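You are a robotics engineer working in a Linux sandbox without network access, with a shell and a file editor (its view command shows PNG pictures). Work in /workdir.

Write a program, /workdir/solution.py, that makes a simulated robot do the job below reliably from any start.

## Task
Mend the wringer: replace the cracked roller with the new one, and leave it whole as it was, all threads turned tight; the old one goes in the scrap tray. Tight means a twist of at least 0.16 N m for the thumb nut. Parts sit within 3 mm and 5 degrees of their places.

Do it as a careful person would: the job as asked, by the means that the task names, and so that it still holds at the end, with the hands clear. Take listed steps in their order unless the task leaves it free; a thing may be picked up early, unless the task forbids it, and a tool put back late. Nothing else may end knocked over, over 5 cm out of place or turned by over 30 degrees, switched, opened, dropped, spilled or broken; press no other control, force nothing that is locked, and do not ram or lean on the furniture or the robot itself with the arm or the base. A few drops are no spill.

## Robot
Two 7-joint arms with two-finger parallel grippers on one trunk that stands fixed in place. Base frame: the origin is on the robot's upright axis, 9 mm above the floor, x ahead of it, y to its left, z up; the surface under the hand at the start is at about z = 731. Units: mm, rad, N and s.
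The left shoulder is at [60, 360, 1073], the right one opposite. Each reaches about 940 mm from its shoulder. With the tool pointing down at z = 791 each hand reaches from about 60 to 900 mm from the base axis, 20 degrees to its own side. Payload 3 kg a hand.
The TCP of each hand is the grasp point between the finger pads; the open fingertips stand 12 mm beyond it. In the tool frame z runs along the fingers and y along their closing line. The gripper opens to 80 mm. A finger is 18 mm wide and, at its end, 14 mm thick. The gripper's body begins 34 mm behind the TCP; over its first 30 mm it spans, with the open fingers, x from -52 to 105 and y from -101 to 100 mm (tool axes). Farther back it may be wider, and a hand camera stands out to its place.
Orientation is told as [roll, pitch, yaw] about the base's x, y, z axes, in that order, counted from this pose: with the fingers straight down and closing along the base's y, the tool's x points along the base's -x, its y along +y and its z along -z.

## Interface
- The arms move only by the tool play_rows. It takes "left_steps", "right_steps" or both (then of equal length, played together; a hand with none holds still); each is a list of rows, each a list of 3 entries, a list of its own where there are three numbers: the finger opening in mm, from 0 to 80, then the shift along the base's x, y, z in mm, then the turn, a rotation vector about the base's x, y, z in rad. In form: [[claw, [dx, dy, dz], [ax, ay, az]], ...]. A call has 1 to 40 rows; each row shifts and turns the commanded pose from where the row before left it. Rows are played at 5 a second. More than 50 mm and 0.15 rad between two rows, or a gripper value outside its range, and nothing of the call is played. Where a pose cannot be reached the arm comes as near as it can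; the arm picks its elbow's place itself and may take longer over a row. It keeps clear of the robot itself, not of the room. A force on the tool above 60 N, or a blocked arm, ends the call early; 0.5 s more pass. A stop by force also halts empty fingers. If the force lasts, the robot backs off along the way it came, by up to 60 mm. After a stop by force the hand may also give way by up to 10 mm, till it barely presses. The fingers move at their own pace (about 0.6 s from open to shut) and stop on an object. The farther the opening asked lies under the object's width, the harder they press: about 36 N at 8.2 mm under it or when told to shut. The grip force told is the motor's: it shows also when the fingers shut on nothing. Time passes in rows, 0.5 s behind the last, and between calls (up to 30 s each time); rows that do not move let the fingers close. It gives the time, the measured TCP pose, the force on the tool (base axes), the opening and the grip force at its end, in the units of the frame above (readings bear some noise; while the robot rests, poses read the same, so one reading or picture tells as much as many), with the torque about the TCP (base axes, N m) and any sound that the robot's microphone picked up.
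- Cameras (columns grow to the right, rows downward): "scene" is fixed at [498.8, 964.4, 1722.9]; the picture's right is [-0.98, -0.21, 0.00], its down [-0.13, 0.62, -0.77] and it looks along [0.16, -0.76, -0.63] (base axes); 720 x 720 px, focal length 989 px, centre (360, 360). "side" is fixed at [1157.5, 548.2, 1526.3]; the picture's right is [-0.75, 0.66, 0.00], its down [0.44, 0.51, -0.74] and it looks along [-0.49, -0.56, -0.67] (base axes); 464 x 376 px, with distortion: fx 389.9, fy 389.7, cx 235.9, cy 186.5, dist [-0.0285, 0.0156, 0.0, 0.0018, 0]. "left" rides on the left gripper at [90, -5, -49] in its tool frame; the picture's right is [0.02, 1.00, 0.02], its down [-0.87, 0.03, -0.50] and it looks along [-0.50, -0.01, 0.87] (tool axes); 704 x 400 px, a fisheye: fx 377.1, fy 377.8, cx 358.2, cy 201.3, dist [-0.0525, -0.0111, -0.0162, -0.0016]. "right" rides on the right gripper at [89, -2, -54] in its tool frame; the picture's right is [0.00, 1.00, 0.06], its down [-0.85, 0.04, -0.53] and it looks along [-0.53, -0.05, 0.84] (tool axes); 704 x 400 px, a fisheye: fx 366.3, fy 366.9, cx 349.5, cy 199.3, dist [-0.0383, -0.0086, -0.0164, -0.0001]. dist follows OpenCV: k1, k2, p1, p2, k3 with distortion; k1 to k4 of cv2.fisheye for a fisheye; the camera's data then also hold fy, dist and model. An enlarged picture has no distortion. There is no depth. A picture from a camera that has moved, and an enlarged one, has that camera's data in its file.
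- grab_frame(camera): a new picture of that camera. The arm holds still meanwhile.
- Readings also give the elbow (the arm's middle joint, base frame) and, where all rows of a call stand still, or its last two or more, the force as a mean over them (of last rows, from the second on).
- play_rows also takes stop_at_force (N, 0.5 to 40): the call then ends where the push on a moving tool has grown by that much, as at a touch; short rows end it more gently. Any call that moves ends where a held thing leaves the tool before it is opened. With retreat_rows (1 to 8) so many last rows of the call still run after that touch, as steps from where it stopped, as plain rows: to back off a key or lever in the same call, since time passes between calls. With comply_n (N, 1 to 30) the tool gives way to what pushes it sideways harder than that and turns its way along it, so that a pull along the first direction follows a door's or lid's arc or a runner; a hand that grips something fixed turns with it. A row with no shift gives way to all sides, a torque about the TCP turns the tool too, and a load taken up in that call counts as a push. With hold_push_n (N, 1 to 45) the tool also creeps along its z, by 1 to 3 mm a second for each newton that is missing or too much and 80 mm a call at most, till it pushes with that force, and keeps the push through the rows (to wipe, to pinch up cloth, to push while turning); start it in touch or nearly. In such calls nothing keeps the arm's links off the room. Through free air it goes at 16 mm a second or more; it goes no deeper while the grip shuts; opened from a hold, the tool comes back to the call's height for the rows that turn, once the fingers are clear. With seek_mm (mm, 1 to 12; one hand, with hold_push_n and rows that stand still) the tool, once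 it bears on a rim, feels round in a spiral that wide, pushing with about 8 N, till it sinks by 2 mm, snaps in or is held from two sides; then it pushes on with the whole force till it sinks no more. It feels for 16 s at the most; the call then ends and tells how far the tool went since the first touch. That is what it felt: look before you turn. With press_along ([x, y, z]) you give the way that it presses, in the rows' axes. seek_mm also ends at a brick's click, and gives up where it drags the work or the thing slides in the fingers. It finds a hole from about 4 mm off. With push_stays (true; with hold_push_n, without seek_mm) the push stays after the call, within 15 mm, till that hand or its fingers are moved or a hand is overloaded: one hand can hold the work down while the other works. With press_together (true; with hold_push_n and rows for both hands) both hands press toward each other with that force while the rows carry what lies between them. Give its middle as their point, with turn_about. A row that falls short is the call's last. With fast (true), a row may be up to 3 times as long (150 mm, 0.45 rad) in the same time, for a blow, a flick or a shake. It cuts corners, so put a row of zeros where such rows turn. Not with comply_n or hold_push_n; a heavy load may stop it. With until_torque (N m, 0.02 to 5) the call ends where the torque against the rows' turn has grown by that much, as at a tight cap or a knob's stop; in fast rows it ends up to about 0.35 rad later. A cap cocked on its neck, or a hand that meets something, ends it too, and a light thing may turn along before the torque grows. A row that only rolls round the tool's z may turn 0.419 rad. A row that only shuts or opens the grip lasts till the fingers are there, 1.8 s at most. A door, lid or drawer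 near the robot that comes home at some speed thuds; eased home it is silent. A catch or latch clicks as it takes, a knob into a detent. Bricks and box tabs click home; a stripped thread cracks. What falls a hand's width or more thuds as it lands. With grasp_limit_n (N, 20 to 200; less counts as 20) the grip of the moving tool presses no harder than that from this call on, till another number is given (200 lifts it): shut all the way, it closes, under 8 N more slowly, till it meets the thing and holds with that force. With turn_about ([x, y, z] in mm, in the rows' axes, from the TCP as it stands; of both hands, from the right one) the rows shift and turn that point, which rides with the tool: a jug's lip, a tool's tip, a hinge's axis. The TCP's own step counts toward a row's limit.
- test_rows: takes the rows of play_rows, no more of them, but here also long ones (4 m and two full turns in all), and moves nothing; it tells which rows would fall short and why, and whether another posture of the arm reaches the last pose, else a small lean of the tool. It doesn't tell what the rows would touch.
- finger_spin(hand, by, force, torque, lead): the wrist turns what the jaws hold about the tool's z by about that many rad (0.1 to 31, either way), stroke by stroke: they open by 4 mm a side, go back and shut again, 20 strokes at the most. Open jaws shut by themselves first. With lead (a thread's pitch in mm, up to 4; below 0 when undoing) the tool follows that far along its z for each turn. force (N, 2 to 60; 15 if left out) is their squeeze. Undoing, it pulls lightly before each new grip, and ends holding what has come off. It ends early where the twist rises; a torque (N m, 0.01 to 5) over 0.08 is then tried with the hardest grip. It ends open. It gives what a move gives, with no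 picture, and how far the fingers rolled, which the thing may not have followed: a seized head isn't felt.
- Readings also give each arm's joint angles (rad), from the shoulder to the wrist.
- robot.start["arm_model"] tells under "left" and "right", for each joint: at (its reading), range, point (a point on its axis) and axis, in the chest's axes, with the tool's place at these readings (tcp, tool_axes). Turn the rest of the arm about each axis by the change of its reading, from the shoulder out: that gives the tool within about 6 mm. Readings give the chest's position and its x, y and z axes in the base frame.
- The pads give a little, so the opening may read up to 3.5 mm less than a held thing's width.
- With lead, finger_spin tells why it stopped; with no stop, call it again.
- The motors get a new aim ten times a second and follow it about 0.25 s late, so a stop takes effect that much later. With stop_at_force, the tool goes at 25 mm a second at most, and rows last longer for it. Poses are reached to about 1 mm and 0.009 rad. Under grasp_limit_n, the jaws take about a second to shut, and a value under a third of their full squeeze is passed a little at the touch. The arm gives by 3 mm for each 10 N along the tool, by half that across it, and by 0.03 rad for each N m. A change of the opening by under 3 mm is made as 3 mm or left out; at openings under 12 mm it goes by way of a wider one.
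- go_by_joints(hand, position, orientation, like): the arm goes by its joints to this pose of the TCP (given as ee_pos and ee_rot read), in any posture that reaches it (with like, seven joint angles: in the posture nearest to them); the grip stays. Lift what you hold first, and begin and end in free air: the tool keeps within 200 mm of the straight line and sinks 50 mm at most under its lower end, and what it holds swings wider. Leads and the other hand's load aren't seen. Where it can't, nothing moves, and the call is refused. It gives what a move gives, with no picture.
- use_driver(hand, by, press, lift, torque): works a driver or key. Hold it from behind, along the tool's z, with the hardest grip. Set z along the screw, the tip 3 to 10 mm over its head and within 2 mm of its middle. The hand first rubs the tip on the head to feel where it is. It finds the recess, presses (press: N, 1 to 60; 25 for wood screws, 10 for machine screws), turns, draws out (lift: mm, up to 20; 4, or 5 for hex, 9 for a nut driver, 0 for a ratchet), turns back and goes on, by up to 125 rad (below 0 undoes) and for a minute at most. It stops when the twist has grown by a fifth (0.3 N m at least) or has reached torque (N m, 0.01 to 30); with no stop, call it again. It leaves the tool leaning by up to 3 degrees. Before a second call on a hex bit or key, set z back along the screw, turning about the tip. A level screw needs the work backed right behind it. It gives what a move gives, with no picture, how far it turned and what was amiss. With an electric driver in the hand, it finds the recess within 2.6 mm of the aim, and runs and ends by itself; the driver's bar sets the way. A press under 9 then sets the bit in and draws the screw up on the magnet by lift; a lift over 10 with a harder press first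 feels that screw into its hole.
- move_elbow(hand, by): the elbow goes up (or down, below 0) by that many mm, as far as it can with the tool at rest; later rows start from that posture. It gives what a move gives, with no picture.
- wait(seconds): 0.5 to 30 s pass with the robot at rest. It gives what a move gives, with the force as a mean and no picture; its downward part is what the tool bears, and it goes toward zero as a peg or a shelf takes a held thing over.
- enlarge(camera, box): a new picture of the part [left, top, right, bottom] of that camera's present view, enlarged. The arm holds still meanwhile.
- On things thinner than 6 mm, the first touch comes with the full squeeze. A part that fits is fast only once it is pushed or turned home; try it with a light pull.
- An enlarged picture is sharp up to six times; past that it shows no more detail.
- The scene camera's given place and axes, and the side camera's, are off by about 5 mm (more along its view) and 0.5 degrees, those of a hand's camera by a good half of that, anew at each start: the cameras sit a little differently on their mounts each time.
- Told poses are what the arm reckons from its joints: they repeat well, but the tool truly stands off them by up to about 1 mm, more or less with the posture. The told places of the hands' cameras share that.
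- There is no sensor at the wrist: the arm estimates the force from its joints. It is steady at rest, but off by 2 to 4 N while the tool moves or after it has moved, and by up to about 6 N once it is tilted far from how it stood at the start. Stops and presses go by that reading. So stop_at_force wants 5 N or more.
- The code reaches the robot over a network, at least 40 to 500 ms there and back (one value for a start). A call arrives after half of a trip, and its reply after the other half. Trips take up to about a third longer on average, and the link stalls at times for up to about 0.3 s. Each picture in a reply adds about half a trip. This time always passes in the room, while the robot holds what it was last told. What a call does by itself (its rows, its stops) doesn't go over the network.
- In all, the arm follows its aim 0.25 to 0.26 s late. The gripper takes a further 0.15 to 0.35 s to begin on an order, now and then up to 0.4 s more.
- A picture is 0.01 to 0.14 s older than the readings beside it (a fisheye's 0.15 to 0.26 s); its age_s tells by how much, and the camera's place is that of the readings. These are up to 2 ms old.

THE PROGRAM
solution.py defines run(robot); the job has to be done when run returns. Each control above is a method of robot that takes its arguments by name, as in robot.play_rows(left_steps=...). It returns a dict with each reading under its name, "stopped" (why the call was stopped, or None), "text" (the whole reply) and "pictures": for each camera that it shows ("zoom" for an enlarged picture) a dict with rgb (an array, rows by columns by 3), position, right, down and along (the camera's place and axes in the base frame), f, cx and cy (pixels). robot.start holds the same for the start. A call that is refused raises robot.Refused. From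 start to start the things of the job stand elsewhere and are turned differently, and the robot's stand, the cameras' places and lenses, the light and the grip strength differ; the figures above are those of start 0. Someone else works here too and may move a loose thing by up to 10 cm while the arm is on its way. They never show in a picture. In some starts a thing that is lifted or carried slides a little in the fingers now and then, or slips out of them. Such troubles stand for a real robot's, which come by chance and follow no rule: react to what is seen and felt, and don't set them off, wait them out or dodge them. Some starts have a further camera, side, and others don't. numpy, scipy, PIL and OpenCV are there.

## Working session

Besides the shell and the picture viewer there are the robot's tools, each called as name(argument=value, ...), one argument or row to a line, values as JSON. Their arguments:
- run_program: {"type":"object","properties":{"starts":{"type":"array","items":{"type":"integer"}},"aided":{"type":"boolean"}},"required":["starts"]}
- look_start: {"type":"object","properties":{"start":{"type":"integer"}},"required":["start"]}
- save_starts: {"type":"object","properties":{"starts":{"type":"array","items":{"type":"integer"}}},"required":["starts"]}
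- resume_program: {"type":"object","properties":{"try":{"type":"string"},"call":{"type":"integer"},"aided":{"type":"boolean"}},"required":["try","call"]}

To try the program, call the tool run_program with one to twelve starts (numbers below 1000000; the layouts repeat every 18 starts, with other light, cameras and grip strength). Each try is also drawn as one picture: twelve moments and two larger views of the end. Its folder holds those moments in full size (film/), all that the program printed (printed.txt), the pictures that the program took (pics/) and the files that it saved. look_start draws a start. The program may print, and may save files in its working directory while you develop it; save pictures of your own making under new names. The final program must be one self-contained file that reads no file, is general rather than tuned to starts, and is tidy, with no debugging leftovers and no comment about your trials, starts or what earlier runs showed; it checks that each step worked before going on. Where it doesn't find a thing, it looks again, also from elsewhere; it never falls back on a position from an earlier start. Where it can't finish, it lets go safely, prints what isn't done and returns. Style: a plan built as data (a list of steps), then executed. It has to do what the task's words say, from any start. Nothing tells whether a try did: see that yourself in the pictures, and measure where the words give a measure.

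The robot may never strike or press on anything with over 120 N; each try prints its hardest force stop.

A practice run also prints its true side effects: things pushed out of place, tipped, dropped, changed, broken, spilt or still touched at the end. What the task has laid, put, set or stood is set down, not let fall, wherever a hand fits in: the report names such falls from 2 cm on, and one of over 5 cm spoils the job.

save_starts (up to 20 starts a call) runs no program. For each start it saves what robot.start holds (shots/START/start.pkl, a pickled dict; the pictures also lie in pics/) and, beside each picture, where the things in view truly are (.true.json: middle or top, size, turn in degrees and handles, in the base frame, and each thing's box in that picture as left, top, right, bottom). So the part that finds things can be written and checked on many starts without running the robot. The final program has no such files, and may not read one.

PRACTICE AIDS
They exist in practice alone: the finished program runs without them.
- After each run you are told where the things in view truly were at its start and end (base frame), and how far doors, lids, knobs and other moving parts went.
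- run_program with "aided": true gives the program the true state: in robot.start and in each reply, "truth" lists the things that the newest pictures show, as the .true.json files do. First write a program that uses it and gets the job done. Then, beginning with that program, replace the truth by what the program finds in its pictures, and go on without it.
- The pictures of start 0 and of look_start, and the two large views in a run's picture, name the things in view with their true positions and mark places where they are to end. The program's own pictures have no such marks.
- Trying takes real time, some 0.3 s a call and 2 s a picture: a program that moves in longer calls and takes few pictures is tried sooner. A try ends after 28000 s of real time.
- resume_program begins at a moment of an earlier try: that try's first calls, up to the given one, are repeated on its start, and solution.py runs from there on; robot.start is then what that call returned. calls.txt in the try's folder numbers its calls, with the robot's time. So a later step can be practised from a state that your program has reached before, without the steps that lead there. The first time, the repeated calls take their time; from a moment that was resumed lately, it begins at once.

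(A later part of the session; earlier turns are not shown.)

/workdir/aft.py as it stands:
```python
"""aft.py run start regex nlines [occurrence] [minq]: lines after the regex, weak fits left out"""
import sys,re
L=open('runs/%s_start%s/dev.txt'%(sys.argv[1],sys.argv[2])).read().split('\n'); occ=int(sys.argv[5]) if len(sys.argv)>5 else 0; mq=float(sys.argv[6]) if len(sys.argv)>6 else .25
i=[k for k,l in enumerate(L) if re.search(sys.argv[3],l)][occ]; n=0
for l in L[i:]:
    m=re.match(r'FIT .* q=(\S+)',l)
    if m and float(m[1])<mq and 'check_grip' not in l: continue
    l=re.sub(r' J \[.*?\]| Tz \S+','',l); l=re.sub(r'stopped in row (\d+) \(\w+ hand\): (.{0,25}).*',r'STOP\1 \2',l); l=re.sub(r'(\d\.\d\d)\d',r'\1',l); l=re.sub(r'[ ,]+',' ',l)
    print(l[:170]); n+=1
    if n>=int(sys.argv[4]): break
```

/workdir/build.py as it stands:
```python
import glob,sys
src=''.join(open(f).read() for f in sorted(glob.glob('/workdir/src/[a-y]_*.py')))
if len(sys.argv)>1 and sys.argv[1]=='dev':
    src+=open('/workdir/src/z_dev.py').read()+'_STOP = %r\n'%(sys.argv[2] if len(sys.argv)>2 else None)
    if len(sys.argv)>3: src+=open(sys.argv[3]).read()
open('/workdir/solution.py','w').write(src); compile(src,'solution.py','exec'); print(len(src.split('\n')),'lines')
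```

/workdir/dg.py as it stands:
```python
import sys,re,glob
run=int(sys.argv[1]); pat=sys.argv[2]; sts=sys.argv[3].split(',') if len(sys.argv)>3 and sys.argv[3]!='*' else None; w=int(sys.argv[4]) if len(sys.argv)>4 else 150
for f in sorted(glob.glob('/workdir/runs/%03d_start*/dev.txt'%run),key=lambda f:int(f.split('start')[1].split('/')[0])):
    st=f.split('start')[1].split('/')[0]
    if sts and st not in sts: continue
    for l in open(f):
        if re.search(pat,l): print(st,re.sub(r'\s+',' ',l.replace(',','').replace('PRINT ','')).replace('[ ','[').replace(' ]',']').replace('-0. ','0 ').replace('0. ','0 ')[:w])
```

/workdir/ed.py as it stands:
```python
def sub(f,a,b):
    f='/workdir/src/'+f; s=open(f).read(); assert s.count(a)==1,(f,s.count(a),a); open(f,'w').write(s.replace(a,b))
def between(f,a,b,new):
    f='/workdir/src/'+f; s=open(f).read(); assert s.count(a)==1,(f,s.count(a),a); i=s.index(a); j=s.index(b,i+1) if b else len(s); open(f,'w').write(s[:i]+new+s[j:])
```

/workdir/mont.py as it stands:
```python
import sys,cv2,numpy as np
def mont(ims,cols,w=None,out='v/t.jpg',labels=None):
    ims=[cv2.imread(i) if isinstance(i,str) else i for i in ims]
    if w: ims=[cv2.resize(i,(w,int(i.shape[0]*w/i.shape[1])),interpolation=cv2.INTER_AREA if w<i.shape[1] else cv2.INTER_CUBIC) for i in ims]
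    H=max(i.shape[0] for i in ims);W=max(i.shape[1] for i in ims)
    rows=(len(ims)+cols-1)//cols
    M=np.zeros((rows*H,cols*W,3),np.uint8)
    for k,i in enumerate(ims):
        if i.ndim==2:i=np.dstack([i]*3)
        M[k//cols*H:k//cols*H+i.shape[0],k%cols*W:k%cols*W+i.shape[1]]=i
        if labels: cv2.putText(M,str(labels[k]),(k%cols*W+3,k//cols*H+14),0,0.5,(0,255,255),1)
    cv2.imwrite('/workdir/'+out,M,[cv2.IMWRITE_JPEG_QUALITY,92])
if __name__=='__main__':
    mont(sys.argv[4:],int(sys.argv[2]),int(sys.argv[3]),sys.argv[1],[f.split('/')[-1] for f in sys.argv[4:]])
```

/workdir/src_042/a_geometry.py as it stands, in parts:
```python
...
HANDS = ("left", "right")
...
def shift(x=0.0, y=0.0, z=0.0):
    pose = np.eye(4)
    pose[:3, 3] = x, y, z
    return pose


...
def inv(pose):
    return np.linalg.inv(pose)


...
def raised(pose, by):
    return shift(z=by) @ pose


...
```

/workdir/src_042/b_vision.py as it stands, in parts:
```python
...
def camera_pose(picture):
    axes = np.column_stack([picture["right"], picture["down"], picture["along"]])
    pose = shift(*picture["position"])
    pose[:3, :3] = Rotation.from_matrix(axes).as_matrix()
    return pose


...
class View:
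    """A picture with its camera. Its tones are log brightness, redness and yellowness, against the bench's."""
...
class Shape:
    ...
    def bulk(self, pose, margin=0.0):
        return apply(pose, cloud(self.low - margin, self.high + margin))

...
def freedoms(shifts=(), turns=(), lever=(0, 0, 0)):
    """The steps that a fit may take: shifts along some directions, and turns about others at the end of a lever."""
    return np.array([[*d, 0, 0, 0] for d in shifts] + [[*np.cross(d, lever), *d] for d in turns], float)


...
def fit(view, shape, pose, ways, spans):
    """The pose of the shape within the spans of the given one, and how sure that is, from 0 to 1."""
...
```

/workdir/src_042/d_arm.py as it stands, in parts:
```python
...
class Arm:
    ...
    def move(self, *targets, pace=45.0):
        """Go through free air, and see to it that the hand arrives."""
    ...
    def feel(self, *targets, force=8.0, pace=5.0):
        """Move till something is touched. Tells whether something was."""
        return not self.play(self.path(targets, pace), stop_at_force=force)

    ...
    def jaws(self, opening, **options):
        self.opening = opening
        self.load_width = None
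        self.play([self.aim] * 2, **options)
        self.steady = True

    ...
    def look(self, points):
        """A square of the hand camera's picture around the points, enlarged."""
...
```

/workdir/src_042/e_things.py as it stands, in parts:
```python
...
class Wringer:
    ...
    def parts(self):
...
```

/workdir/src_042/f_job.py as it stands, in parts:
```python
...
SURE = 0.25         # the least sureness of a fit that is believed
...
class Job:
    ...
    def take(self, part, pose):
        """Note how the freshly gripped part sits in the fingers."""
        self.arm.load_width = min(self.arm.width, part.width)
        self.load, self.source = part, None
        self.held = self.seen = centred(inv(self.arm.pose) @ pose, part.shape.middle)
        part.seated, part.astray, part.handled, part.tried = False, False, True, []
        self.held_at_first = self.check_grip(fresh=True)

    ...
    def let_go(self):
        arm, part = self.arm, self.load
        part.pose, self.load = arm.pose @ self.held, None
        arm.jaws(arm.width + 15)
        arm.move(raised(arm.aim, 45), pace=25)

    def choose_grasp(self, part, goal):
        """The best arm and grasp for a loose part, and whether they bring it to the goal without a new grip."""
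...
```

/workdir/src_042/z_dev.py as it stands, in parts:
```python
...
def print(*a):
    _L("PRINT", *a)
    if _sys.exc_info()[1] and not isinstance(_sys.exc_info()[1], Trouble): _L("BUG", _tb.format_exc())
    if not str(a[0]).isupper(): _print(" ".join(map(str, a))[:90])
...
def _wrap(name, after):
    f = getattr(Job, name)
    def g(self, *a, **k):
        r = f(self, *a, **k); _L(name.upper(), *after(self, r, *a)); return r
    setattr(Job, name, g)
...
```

```bash
cd /workdir; md5sum solution.py final_042.py; python mont.py v/a.jpg 4 400 runs/042_start162/pics/{243_zoom,248_zoom,279_right,295_right,330_zoom,334_zoom,339_zoom,347_zoom,352_zoom,355_right,375_right,382_right}.png; sed -n 200,216p runs/042_start162/calls.txt | tr '\n' ';'; echo; sed -n 280,308p runs/042_start162/calls.txt | tr '\n' ';'
```

```text
9d57f4cd9f25eed49e3e643e1c96b831  solution.py
9d57f4cd9f25eed49e3e643e1c96b831  final_042.py
200 451.4 s play_rows;201 453.0 s play_rows;202 455.3 s play_rows;203 457.2 s play_rows;204 457.6 s enlarge;205 460.8 s play_rows;206 464.9 s play_rows;207 466.3 s wait;208 466.6 s enlarge;209 471.8 s play_rows;210 473.2 s wait;211 474.9 s play_rows;212 476.2 s play_rows;213 480.1 s play_rows;214 482.2 s play_rows;215 483.6 s play_rows;216 486.2 s play_rows;
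280 645.0 s move_elbow;281 649.4 s go_by_joints;282 653.3 s play_rows;283 654.6 s wait;284 655.0 s enlarge;285 657.2 s play_rows;286 659.7 s play_rows;287 661.4 s play_rows;288 661.8 s enlarge;289 664.5 s play_rows;290 669.8 s play_rows;291 671.3 s play_rows;292 672.7 s wait;293 673.1 s enlarge;294 675.1 s play_rows;295 681.0 s play_rows;296 684.5 s play_rows;297 685.9 s wait;298 688.6 s play_rows;299 689.9 s wait;300 690.3 s enlarge;301 692.8 s play_rows;302 694.2 s play_rows;303 698.3 s play_rows;304 699.7 s wait;305 700.1 s enlarge;306 704.8 s play_rows;307 706.2 s wait;308 706.6 s grab_frame;
```

View /workdir/v/a.jpg

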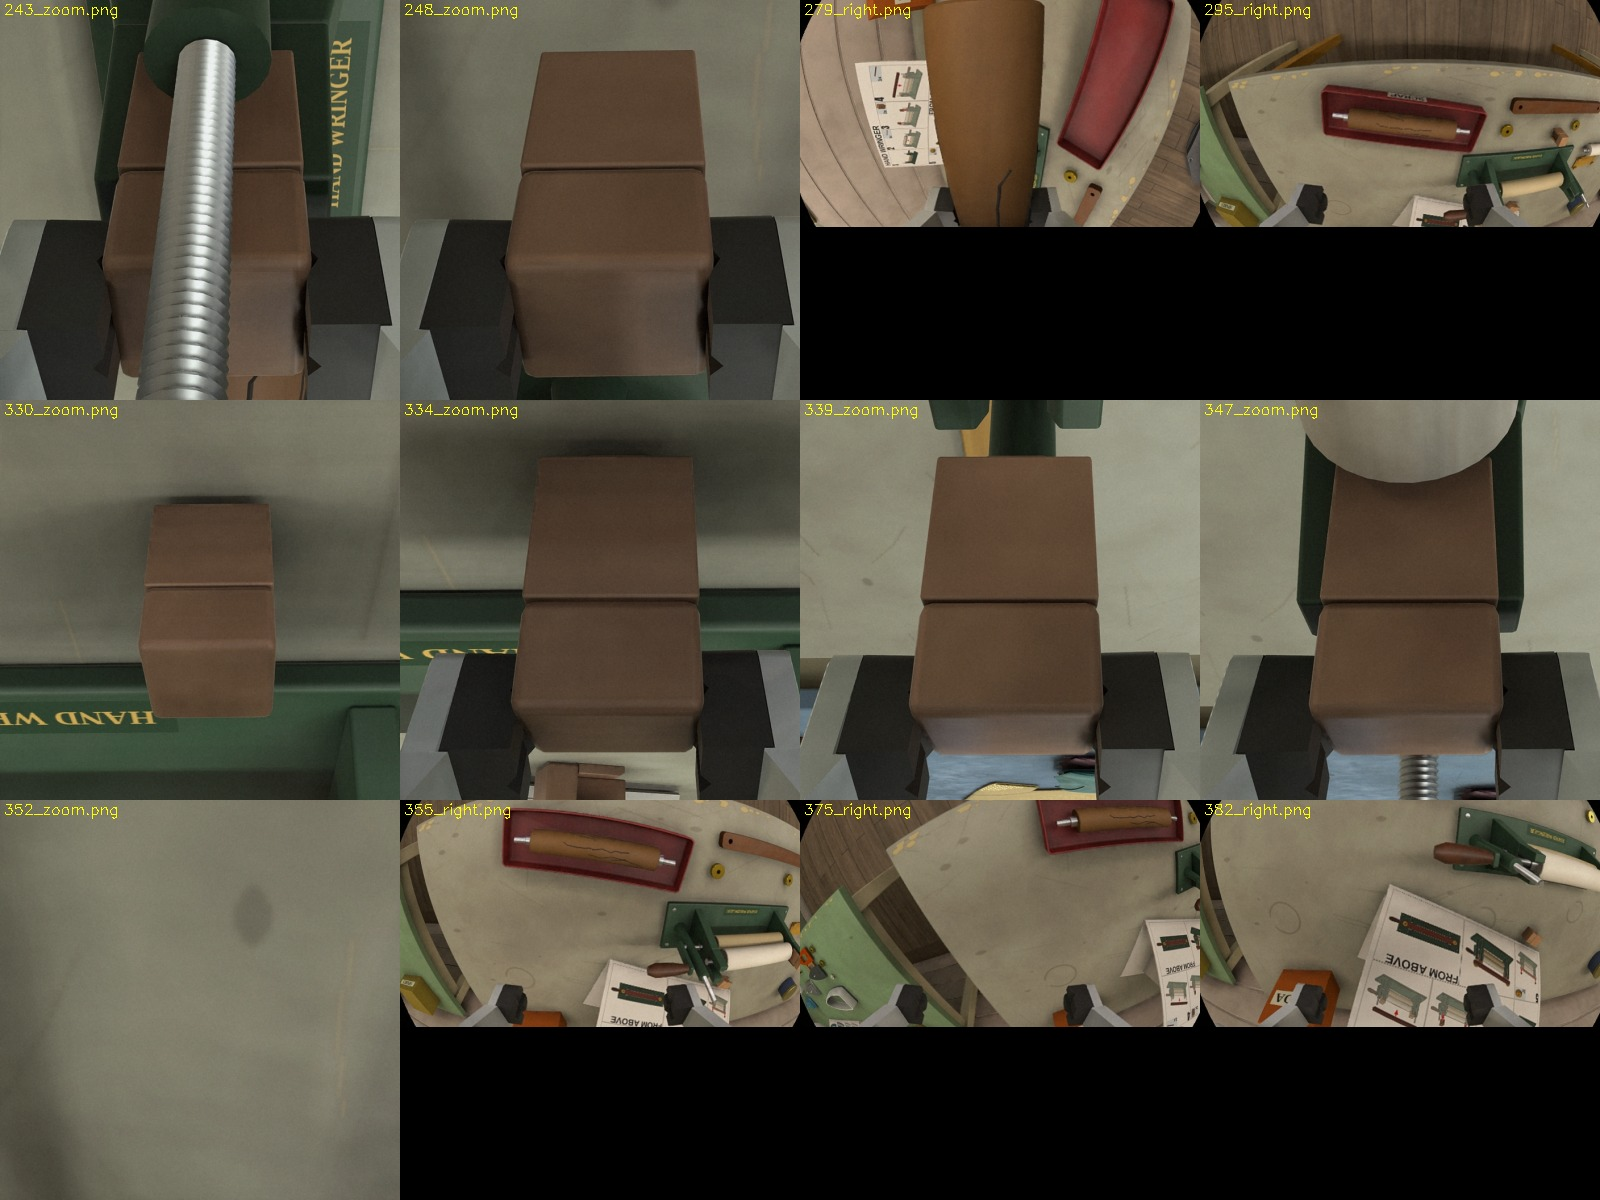

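```bash
cd /workdir; cat > solution.py <<'E'
def run(robot):
    print({k: v for k, v in robot.start.items() if k.startswith("right_") or k == "stopped"})
    print([l for l in robot.start["text"].split("\n") if not l.startswith(("left_", "right_", "chest"))])
    robot.grab_frame(camera="right")
    robot.grab_frame(camera="scene")
E
sed -n 216,253p runs/042_start162/calls.txt | tr '\n' ';'; python aft.py 031 126 'STEP remove right block' 22 | cut -c1-170
```

```text
216 486.2 s play_rows;217 487.9 s play_rows;218 488.3 s enlarge;219 491.6 s play_rows;220 496.9 s play_rows;221 498.3 s wait;222 499.4 s play_rows;223 500.8 s wait;224 501.2 s enlarge;225 506.5 s play_rows;226 507.9 s wait;227 509.6 s play_rows;228 510.9 s play_rows;229 516.9 s play_rows;230 518.5 s play_rows;231 521.8 s play_rows;232 523.6 s play_rows;233 524.1 s enlarge;234 527.5 s play_rows;235 531.8 s play_rows;236 533.2 s wait;237 533.6 s grab_frame;238 540.0 s play_rows;239 541.3 s wait;240 541.7 s enlarge;241 548.7 s play_rows;242 550.1 s wait;243 550.6 s enlarge;244 553.3 s play_rows;245 554.6 s play_rows;246 558.7 s play_rows;247 560.7 s play_rows;248 561.9 s move_elbow;249 566.0 s go_by_joints;250 568.2 s play_rows;251 569.6 s wait;252 570.0 s grab_frame;253 573.5 s play_rows;STEP remove right block call 187 t 441.0
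 c188 t444.3 r 12 move [769.5 -251.5 941.1] [0.0 -0.00 1.46] F [0.9 0.8 1.5] w 70.0 0.0
 c189 t445.9 r 1 move [769.8 -251.8 917.8] [0.0 -0.00 1.46] F [0.6 -0.7 2.2] w 42.2 0.1
 c190 t448.2 r 7 feel [769.2 -251.8 890.1] [0.0 -0.00 1.46] F [-0.3 -0.3 1.6] w 42.2 0.0
 c191 t449.9 r 2 jaws [769.4 -251.9 890.4] [-0.00 -0.00 1.46] F [0.7 -0.4 1.6] w 25.2 61.3
FIT 20 check_grip right block q=0.82 d=[ 0.04 0.02 -0.59] [0. 0. 0.] at [ 769.41 -251.76 881.86] 0.5s
 c193 t453.4 r 8 feel [769.5 -252.2 928.8] [0.0 -0.00 1.46] F [0.8 -1.4 0.7] w 25.2 60.9
FREE_PLACE right block [ 745. -425. 769.14 0. 0. 1.46]
 c194 t457.6 r 16 move [745.8 -424.8 812.7] [0.0 0.0 1.46] F [0.2 -0.7 1.9] w 25.2 61.2
FIT 21 check_grip right block q=0.81 d=[ 0.65 0.47 -0.23] [-0. -0.63 0. ] at [ 745.2 -424.27 804.03] 0.5s
 c197 t464.7 r 20 feel [746.1 -425.4 776.9] [0.0 0.0 1.46] F [0.0 -0.9 2.0] w 25.2 61.2 STOP19 the force on the tool cha
SET_DOWN right block -0.7
 c199 t467.8 r 2 jaws [745.3 -425.3 777.0] [0.0 0.0 1.46] F [0.0 -1.1 2.1] w 40.1 0.0
 c200 t469.1 r 2 move [745.8 -424.9 821.6] [0.0 0.0 1.46] F [0.6 0.3 -0.2] w 40.1 0.0
STEP remove left block call 200 t 469.1
 c201 t473.0 r 15 move [791.6 -29.8 941.1] [0.00 -0.35 1.46] F [-0.1 1.1 0.4] w 70.0 0.2
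 c202 t474.9 r 5 move [791.3 -28.8 928.1] [0.00 -0.35 1.46] F [1.3 0.2 1.0] w 42.2 0.0
 c203 t476.3 r 3 feel [791.5 -29.3 920.1] [0.00 -0.35 1.46] F [1.3 0.4 1.5] w 42.2 0.1
 c204 t478.9 r 8 feel [791.6 -29.4 891.5] [0.00 -0.35 1.46] F [0.4 0.0 2.6] w 42.2 0.0
 c205 t480.5 r 2 jaws [791.6 -29.5 891.8] [0.00 -0.35 1.46] F [0.4 -0.1 2.7] w 25.2 61.6
FIT 22 check_grip left block q=0.39 d=[ 0.71 -0.75 0.1 ] [ 0. -0. 0.] at [792.45 -28.45 882.55] 0.7s
 c207 t484.3 r 8 feel [791.3 -29.3 928.6] [0.00 -0.35 1.46] F [1.5 -0.4 0.1] w 25.2 60.4
```

resume_program(
  try="042_start162",
  call=212,
)

```text
start 162: the program ran to its end; ended at 478 s after 2 calls; force stops 0; side effects: wringer block1 is still touched; picture: runs/043_start162/film.png
truly, at the start (base frame, mm): new roller middle [792.0, 205.0, 749.0], turned -101.0 degrees; bearing block middle [792.0, -29.0, 867.0], turned -96.0 degrees; bearing block middle [769.0, -252.0, 867.0], turned -96.0 degrees; pressure bar middle [780.0, -141.0, 897.0], turned -96.0 degrees; thumb nut middle [795.0, 1.0, 910.0], turned -96.0 degrees; thumb nut middle [765.0, -282.0, 910.0], turned -96.0 degrees; cracked roller middle [780.0, -141.0, 839.0], turned -96.0 degrees; scrap tray top [601.0, -423.0, 735.0], turned -106.0 degrees
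truly, at the end (base frame, mm): new roller middle [792.0, 205.0, 749.0], turned -101.0 degrees; bearing block middle [793.0, -29.0, 867.0], turned -96.0 degrees; bearing block middle [742.0, -427.0, 799.0], turned -96.0 degrees; pressure bar middle [614.0, -54.0, 738.0], turned -96.0 degrees; thumb nut middle [674.0, 5.0, 737.0], turned 86.0 degrees; thumb nut middle [655.0, -215.0, 737.0], turned -9.0 degrees; cracked roller middle [780.0, -141.0, 839.0], turned -96.0 degrees; scrap tray top [601.0, -423.0, 735.0], turned -106.0 degrees; scrap tray middle [601.0, -423.0, 745.0], turned -106.0 degrees; wringer crank middle [779.0, -158.0, 805.0], turned to -0.0 degrees (shut 0.0, open 360.0); hand wringer leaflet middle [1007.0, -292.0, 855.0], turned -118.0 degrees; washing soda packet middle [1074.0, -652.0, 817.0], turned -89.0 degrees
truly, parts that move: wringer crank turns from 0 (shut) to 360 (open) degrees: -0 at the start, -0 to -0 on the way, -0 at the end
{'stopped': None, 'right_ee_pos': [734.6, -427.1, 821.8], 'right_ee_rot': [-0.003, -0.002, 1.47], 'right_contact_force': [1.1, -2.8, -0.8], 'right_torque': [0.51, 0.09, -0.11], 'right_grip_width': 40.3, 'right_finger_force': 0.1, 'right_joint angles': [-0.454, 0.77, 0.405, 1.674, -0.4, 0.778, -1.333], 'right_elbow': [321.0, -450.9, 1247.1]}
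['time: 476.2', "right joints allow a turn about the tool's z of: [4.014, -2.618]"]
```

```bash
cd /workdir; ls runs/043_start162/pics; python -c "
from PIL import Image
import glob
f=sorted(glob.glob('runs/043_start162/pics/*right.png'))[-1]
Image.open(f).crop((230,220,480,400)).resize((1000,720),Image.LANCZOS).save('v/t162.png')"
```

```text
254_right.json
254_right.png
255_scene.json
255_scene.png
```

View /workdir/v/t162.png

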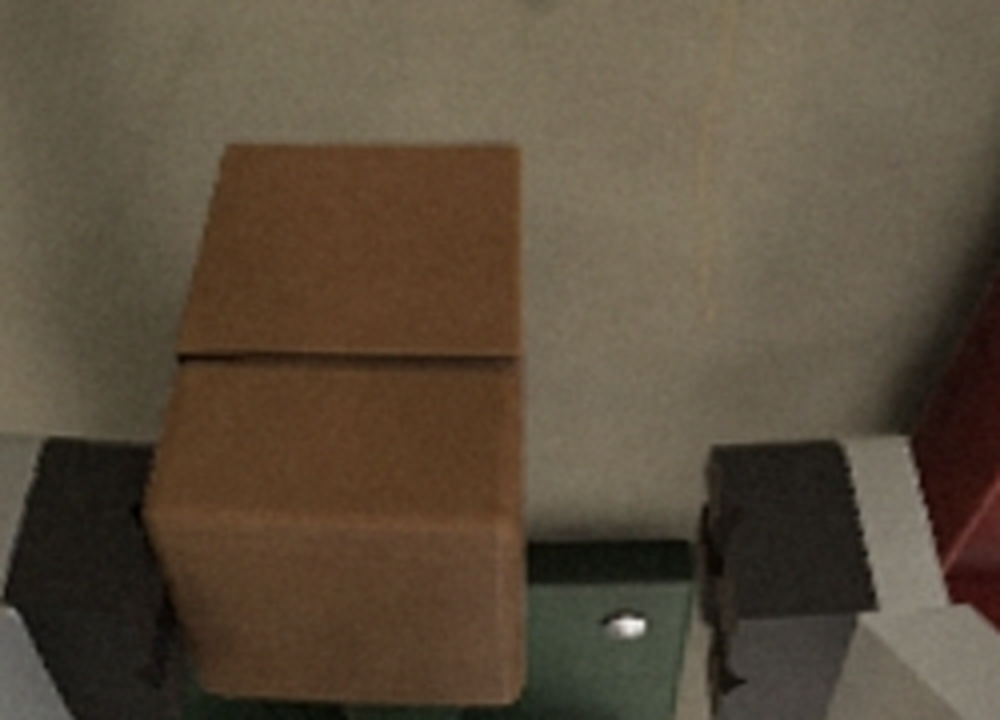

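```bash
cd /workdir && cat > solution.py <<'E'
def run(robot):
    def see(tag):
        r = robot.grab_frame(camera="right")
        w = robot.wait(seconds=0.5)
        print(tag, w["time"], w["right_ee_pos"], [t["centre"] for t in r["truth"] if t["name"] == "bearing block" and t["centre"][1] < -300])
    see("start")
    robot.wait(seconds=8)
    see("waited")
    r = robot.play_rows(right_steps=[[40, [0, 0, -3], [0, 0, 0]]] * 18, stop_at_force=7)
    print(r["stopped"], r["right_contact_force"])
    see("down")
    robot.play_rows(right_steps=[[50, [0, 0, 0], [0, 0, 0]]] * 2)
    see("opened")
    robot.play_rows(right_steps=[[50, [0, 0, 22], [0, 0, 0]]] * 2)
    see("up")
E
```

```text
(no output)
```

resume_program(
  try="042_start162",
  call=212,
  aided=true,
)

```text
start 162: the program ran to its end; ended at 503 s after 14 calls; force stops 0; side effects: none; picture: runs/044_start162/film.png
truly, at the start (base frame, mm): new roller middle [792.0, 205.0, 749.0], turned -101.0 degrees; bearing block middle [792.0, -29.0, 867.0], turned -96.0 degrees; bearing block middle [769.0, -252.0, 867.0], turned -96.0 degrees; pressure bar middle [780.0, -141.0, 897.0], turned -96.0 degrees; thumb nut middle [795.0, 1.0, 910.0], turned -96.0 degrees; thumb nut middle [765.0, -282.0, 910.0], turned -96.0 degrees; cracked roller middle [780.0, -141.0, 839.0], turned -96.0 degrees; scrap tray top [601.0, -423.0, 735.0], turned -106.0 degrees
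truly, at the end (base frame, mm): new roller middle [792.0, 205.0, 749.0], turned -101.0 degrees; bearing block middle [793.0, -29.0, 867.0], turned -96.0 degrees; bearing block middle [741.0, -427.0, 754.0], turned -96.0 degrees; pressure bar middle [614.0, -54.0, 738.0], turned -96.0 degrees; thumb nut middle [674.0, 5.0, 737.0], turned 86.0 degrees; thumb nut middle [655.0, -215.0, 737.0], turned -9.0 degrees; cracked roller middle [780.0, -141.0, 839.0], turned -96.0 degrees; scrap tray top [601.0, -423.0, 735.0], turned -106.0 degrees; scrap tray middle [601.0, -423.0, 745.0], turned -106.0 degrees; wringer crank middle [779.0, -158.0, 805.0], turned to -0.0 degrees (shut 0.0, open 360.0); hand wringer leaflet middle [1007.0, -292.0, 855.0], turned -118.0 degrees; washing soda packet middle [1074.0, -652.0, 817.0], turned -89.0 degrees
truly, parts that move: wringer crank turns from 0 (shut) to 360 (open) degrees: -0 at the start, -0 to -0 on the way, -0 at the end
start 478.2 [734.7, -427.1, 821.8] [[742.0, -427.0, 799.0]]
waited 489.0 [734.7, -427.1, 821.8] [[742.0, -427.0, 799.0]]
None [0.2, -1.9, 0.0]
down 495.4 [734.5, -427.3, 767.5] [[741.0, -427.0, 754.0]]
opened 499.0 [734.5, -427.3, 767.5] [[741.0, -427.0, 754.0]]
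up 502.3 [734.3, -426.7, 811.7] [[741.0, -427.0, 754.0]]
```

```bash
cd /workdir && grep -n "let_go" src/f_job.py; python - <<'E'
from ed import sub, between
between('f_job.py','''    def let_go(self):
''','''    def choose_grasp(self, part, goal):
''','''    def let_go(self):
        """Open the jaws and rise. A light part that comes along on a pad is stood down again and wiped off."""
        arm, part = self.arm, self.load
        part.pose, self.load, width = arm.pose @ self.held, None, arm.width
        arm.jaws(width + 15)
        low = arm.aim
        arm.move(raised(low, 45), pace=25)
        for _ in range(2):
            if part.end or not self.clings(part, (arm.width - width) / 2):
                return
            part.astray = True
            arm.feel(raised(low, -8), force=7, pace=3)
            arm.jaws(arm.width + 8)
            arm.move(raised(low, 45), pace=25)

    def clings(self, part, aside):
        """Whether the part hangs on one of the pads, which have each drawn back from it by that much."""
        arm = self.arm
        view = arm.look(part.shape.bulk(arm.pose @ self.seen, aside + 4))
        ways = freedoms(arm.pose[:3, :3].T)
        return any(fit(view, part.shape, arm.pose @ shift(y=y) @ self.seen, ways, [3, 2, 8])[1] > 2 * SURE
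                   for y in (-aside, aside))

''')
E
grep -n "def freedoms" -A8 src/*.py | cut -d- -f3-; grep -n "class Arm" -A32 src/d_*.py | cut -d- -f2-
cat > b_cling.py <<'E'
def _body(job):
    for a in job.arms:
        a.aim = a.pose; a.opening = a.width; a.correction = np.eye(4)
        a.lens = job.robot.grab_frame(camera=a.name)["pictures"][a.name]; a.mount = inv(a.pose) @ camera_pose(a.lens)
    job.arm = a = job.arms[HANDS.index("right")]; a.opening = 0; p = job.parts["right block"]
    a.cast = job.arms[0].cast = View(a.lens).cast
    job.take(p, a.pose @ inv(p.grasp)); job.let_go()
_wrap("clings", lambda s, r, p, a: (p.name, r, a))
E
python res.py runs/031_start126/state_remove_right_block.pkl 'remove left block' 'remove left block' b_cling.py
```

```text
331:    def let_go(self):
474:        self.let_go()
650:        self.let_go()
678:                self.let_go()
718:            self.let_go()
src/b_vision.py:169:def freedoms(shifts=(), turns=(), lever=(0, 0, 0)):
    """The steps that a fit may take: shifts along some directions, and turns about others at the end of a lever."""
    return np.array([[*d, 0, 0, 0] for d in shifts] + [[*np.cross(d, lever), *d] for d in turns], float)


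def contrast(view, likeness, edge, pose, steps, slack):
    """For each step from the pose: how well the outline parts the shape's colour from another."""
    spins = Rotation.from_rotvec(steps[:, 3:]).as_matrix() @ pose[:3, :3]
    origins = (place(pose) + steps[:, :3])[:, None]
29:class Arm:
    def __init__(self, robot, name):
        self.robot, self.name = robot, name
        self.side = 1 if name == "left" else -1
        self.shoulder = np.add(robot.start["chest position"], [60, 360 * self.side, 0])
        self.home = shift(*self.shoulder) @ shift(NEAREST, 110 * self.side, 10)
        self.inward = turn(x=-self.side * np.pi / 2) @ turn(z=np.pi / 4)
        self.note(robot.start)
        self.aim = self.pose
        self.opening = 80.0
        self.load_width = None
        self.steady = True
        self.lens = robot.start["pictures"][name]
        self.mount = inv(self.pose) @ camera_pose(self.lens)
        self.correction, self.gauged = np.eye(4), False
        self.cast = None

    def note(self, reply):
        self.time = reply["time"]
        self.pose = from_angles([*reply[f"{self.name}_ee_pos"], *reply[f"{self.name}_ee_rot"]])
        self.width = reply[f"{self.name}_grip_width"]
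        self.twist = reply[f"{self.name}_torque"][2]
        self.spin = np.abs(reply[f"{self.name}_joint angles"][0:3:2]).max()

    def wrist(self, pose):
        """Where the forearm ends when the hand is in this pose."""
        top = apply(pose, 207 * UP)
        inward = np.cross(np.cross(pose[:3, 2], self.shoulder - top), pose[:3, 2])
        return top + 88 * inward / norm(inward)

    def stretch(self, pose):
        return norm(self.wrist(pose) - self.shoulder)

1844 lines
call 187
```

resume_program(
  try="042_start162",
  call=210,
)

```text
start 162: the program ran to its end; ended at 533 s after 30 calls; force stops 0; side effects: none; picture: runs/045_start162/film.png
truly, at the start (base frame, mm): new roller middle [792.0, 205.0, 749.0], turned -101.0 degrees; bearing block middle [792.0, -29.0, 867.0], turned -96.0 degrees; bearing block middle [769.0, -252.0, 867.0], turned -96.0 degrees; pressure bar middle [780.0, -141.0, 897.0], turned -96.0 degrees; thumb nut middle [795.0, 1.0, 910.0], turned -96.0 degrees; thumb nut middle [765.0, -282.0, 910.0], turned -96.0 degrees; cracked roller middle [780.0, -141.0, 839.0], turned -96.0 degrees; scrap tray top [601.0, -423.0, 735.0], turned -106.0 degrees
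truly, at the end (base frame, mm): new roller middle [792.0, 205.0, 749.0], turned -101.0 degrees; bearing block middle [682.0, -65.0, 754.0], turned 174.0 degrees; bearing block middle [742.0, -427.0, 754.0], turned -96.0 degrees; pressure bar middle [614.0, -54.0, 738.0], turned -96.0 degrees; thumb nut middle [674.0, 5.0, 737.0], turned 86.0 degrees; thumb nut middle [655.0, -215.0, 737.0], turned -9.0 degrees; cracked roller middle [780.0, -141.0, 839.0], turned -96.0 degrees; scrap tray top [601.0, -423.0, 735.0], turned -106.0 degrees; scrap tray middle [601.0, -423.0, 745.0], turned -106.0 degrees
truly, parts that move: wringer crank turns from 0 (shut) to 360 (open) degrees: -0 at the start, -0 to -0 on the way, -0 at the end
```

```bash
cd /workdir && python dg.py 45 'FIT|CLING|PRINT|BUG|feel|Error|STEP' '*' 130
```

```text
162 FIT 1 check_grip right block q=0.66 d=[2.76 -1.66 -2.27] [0 0 0.] at [737.28 -424.3 765.98] 0.4s 
162 FIT 2 fit_lying right block q=0.71 d=[-0.18 0.28 0.43] [0 0 0.] at [743.79 -425.31 811.15] 0.4s 
162 CLINGS right block True 7.549999999999999 
162  c9 t486.9 r 18 feel [734.8 -426.9 769.3] [-0.004 0.0 1.47] F [0.5 -2.2 -0.9] Tz 0.02 w 40.3 0.1 J [-0.4 0.9 0.4 1.6 -0.4 0.7 -1.3
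162 FIT 3 fit_lying right block q=0.02 d=[-3.18 4.26 -3.35] [0 0 0.] at [743.37 -428.48 808.06] 0.5s 
162 FIT 4 fit_lying right block q=0.03 d=[-0.82 -2.13 -5.02] [0 0 0.] at [727.09 -424.47 806.32] 0.5s 
162 CLINGS right block False 11.500000000000002 
162 STEP remove left block call 13 t 491.3 
162  c16 t500.2 r 3 feel [791.6 -29.3 921.3] [0.004 -0.351 1.468] F [1.3 -1.2 1.0] Tz -0.03 w 42.2 0.0 J [0 1. 0.6 1.1 -0.2 1. -1.] 
162  c17 t502.6 r 8 feel [791.7 -29.1 892.4] [0.004 -0.351 1.468] F [0.6 -1.7 1.0] Tz 0.05 w 42.2 0.1 J [0 1. 0.6 1.1 -0.2 0.9 -1.1] 
162 FIT 5 check_grip left block q=0.35 d=[2.01 -1.89 -1.84] [0 0 0.] at [793.95 -27.29 880.6] 0.6s 
162  c20 t508.1 r 8 feel [791.2 -29.5 930.3] [0.004 -0.351 1.468] F [-0.8 -1.1 0.1] Tz -0.28 w 25.2 46.4 J [0 1. 0.6 1.1 -0.2 1. -1.] 
162 FIT 6 check_grip left block q=0.72 d=[0.46 0.02 -0.29] [0 -1.16 -0.] at [684.67 -67.18 804.51] 0.4s 
162  c24 t520.7 r 20 feel [681.6 -64.6 779.2] [0.004 -0.352 -0.105] F [0.1 -2.3 -0.1] Tz 0.06 w 25.2 46.2 J [0.5 0.8 0 1.8 -0.5 0.3 1.
162 FIT 7 fit_lying left block q=0.02 d=[-5.31 -2.34 4.52] [0 0 0.] at [677.41 -76.26 815.98] 0.5s 
162 FIT 8 fit_lying left block q=0.04 d=[-6.26 1.94 5.11] [0 0 0.] at [678.46 -56.88 816.64] 0.5s 
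162 CLINGS left block False 7.549999999999999 
162 STEP stand clear call 29 t 526.6 
```

```bash
cd /workdir && python - <<'E'
from ed import sub
sub('f_job.py','ways, [3, 2, 8])[1] > 2 * SURE','ways, [3, 2, 8])[1] > SURE')
E
python build.py; cp solution.py final_046.py; cp -r src src_046; awk 'length>120' solution.py | wc -l; grep -c "development only" solution.py; python -c "import solution"; md5sum solution.py
```

```text
1749 lines
0
0
23336b7ae3f6bb931ba69ee2fe5d27ce  solution.py
```

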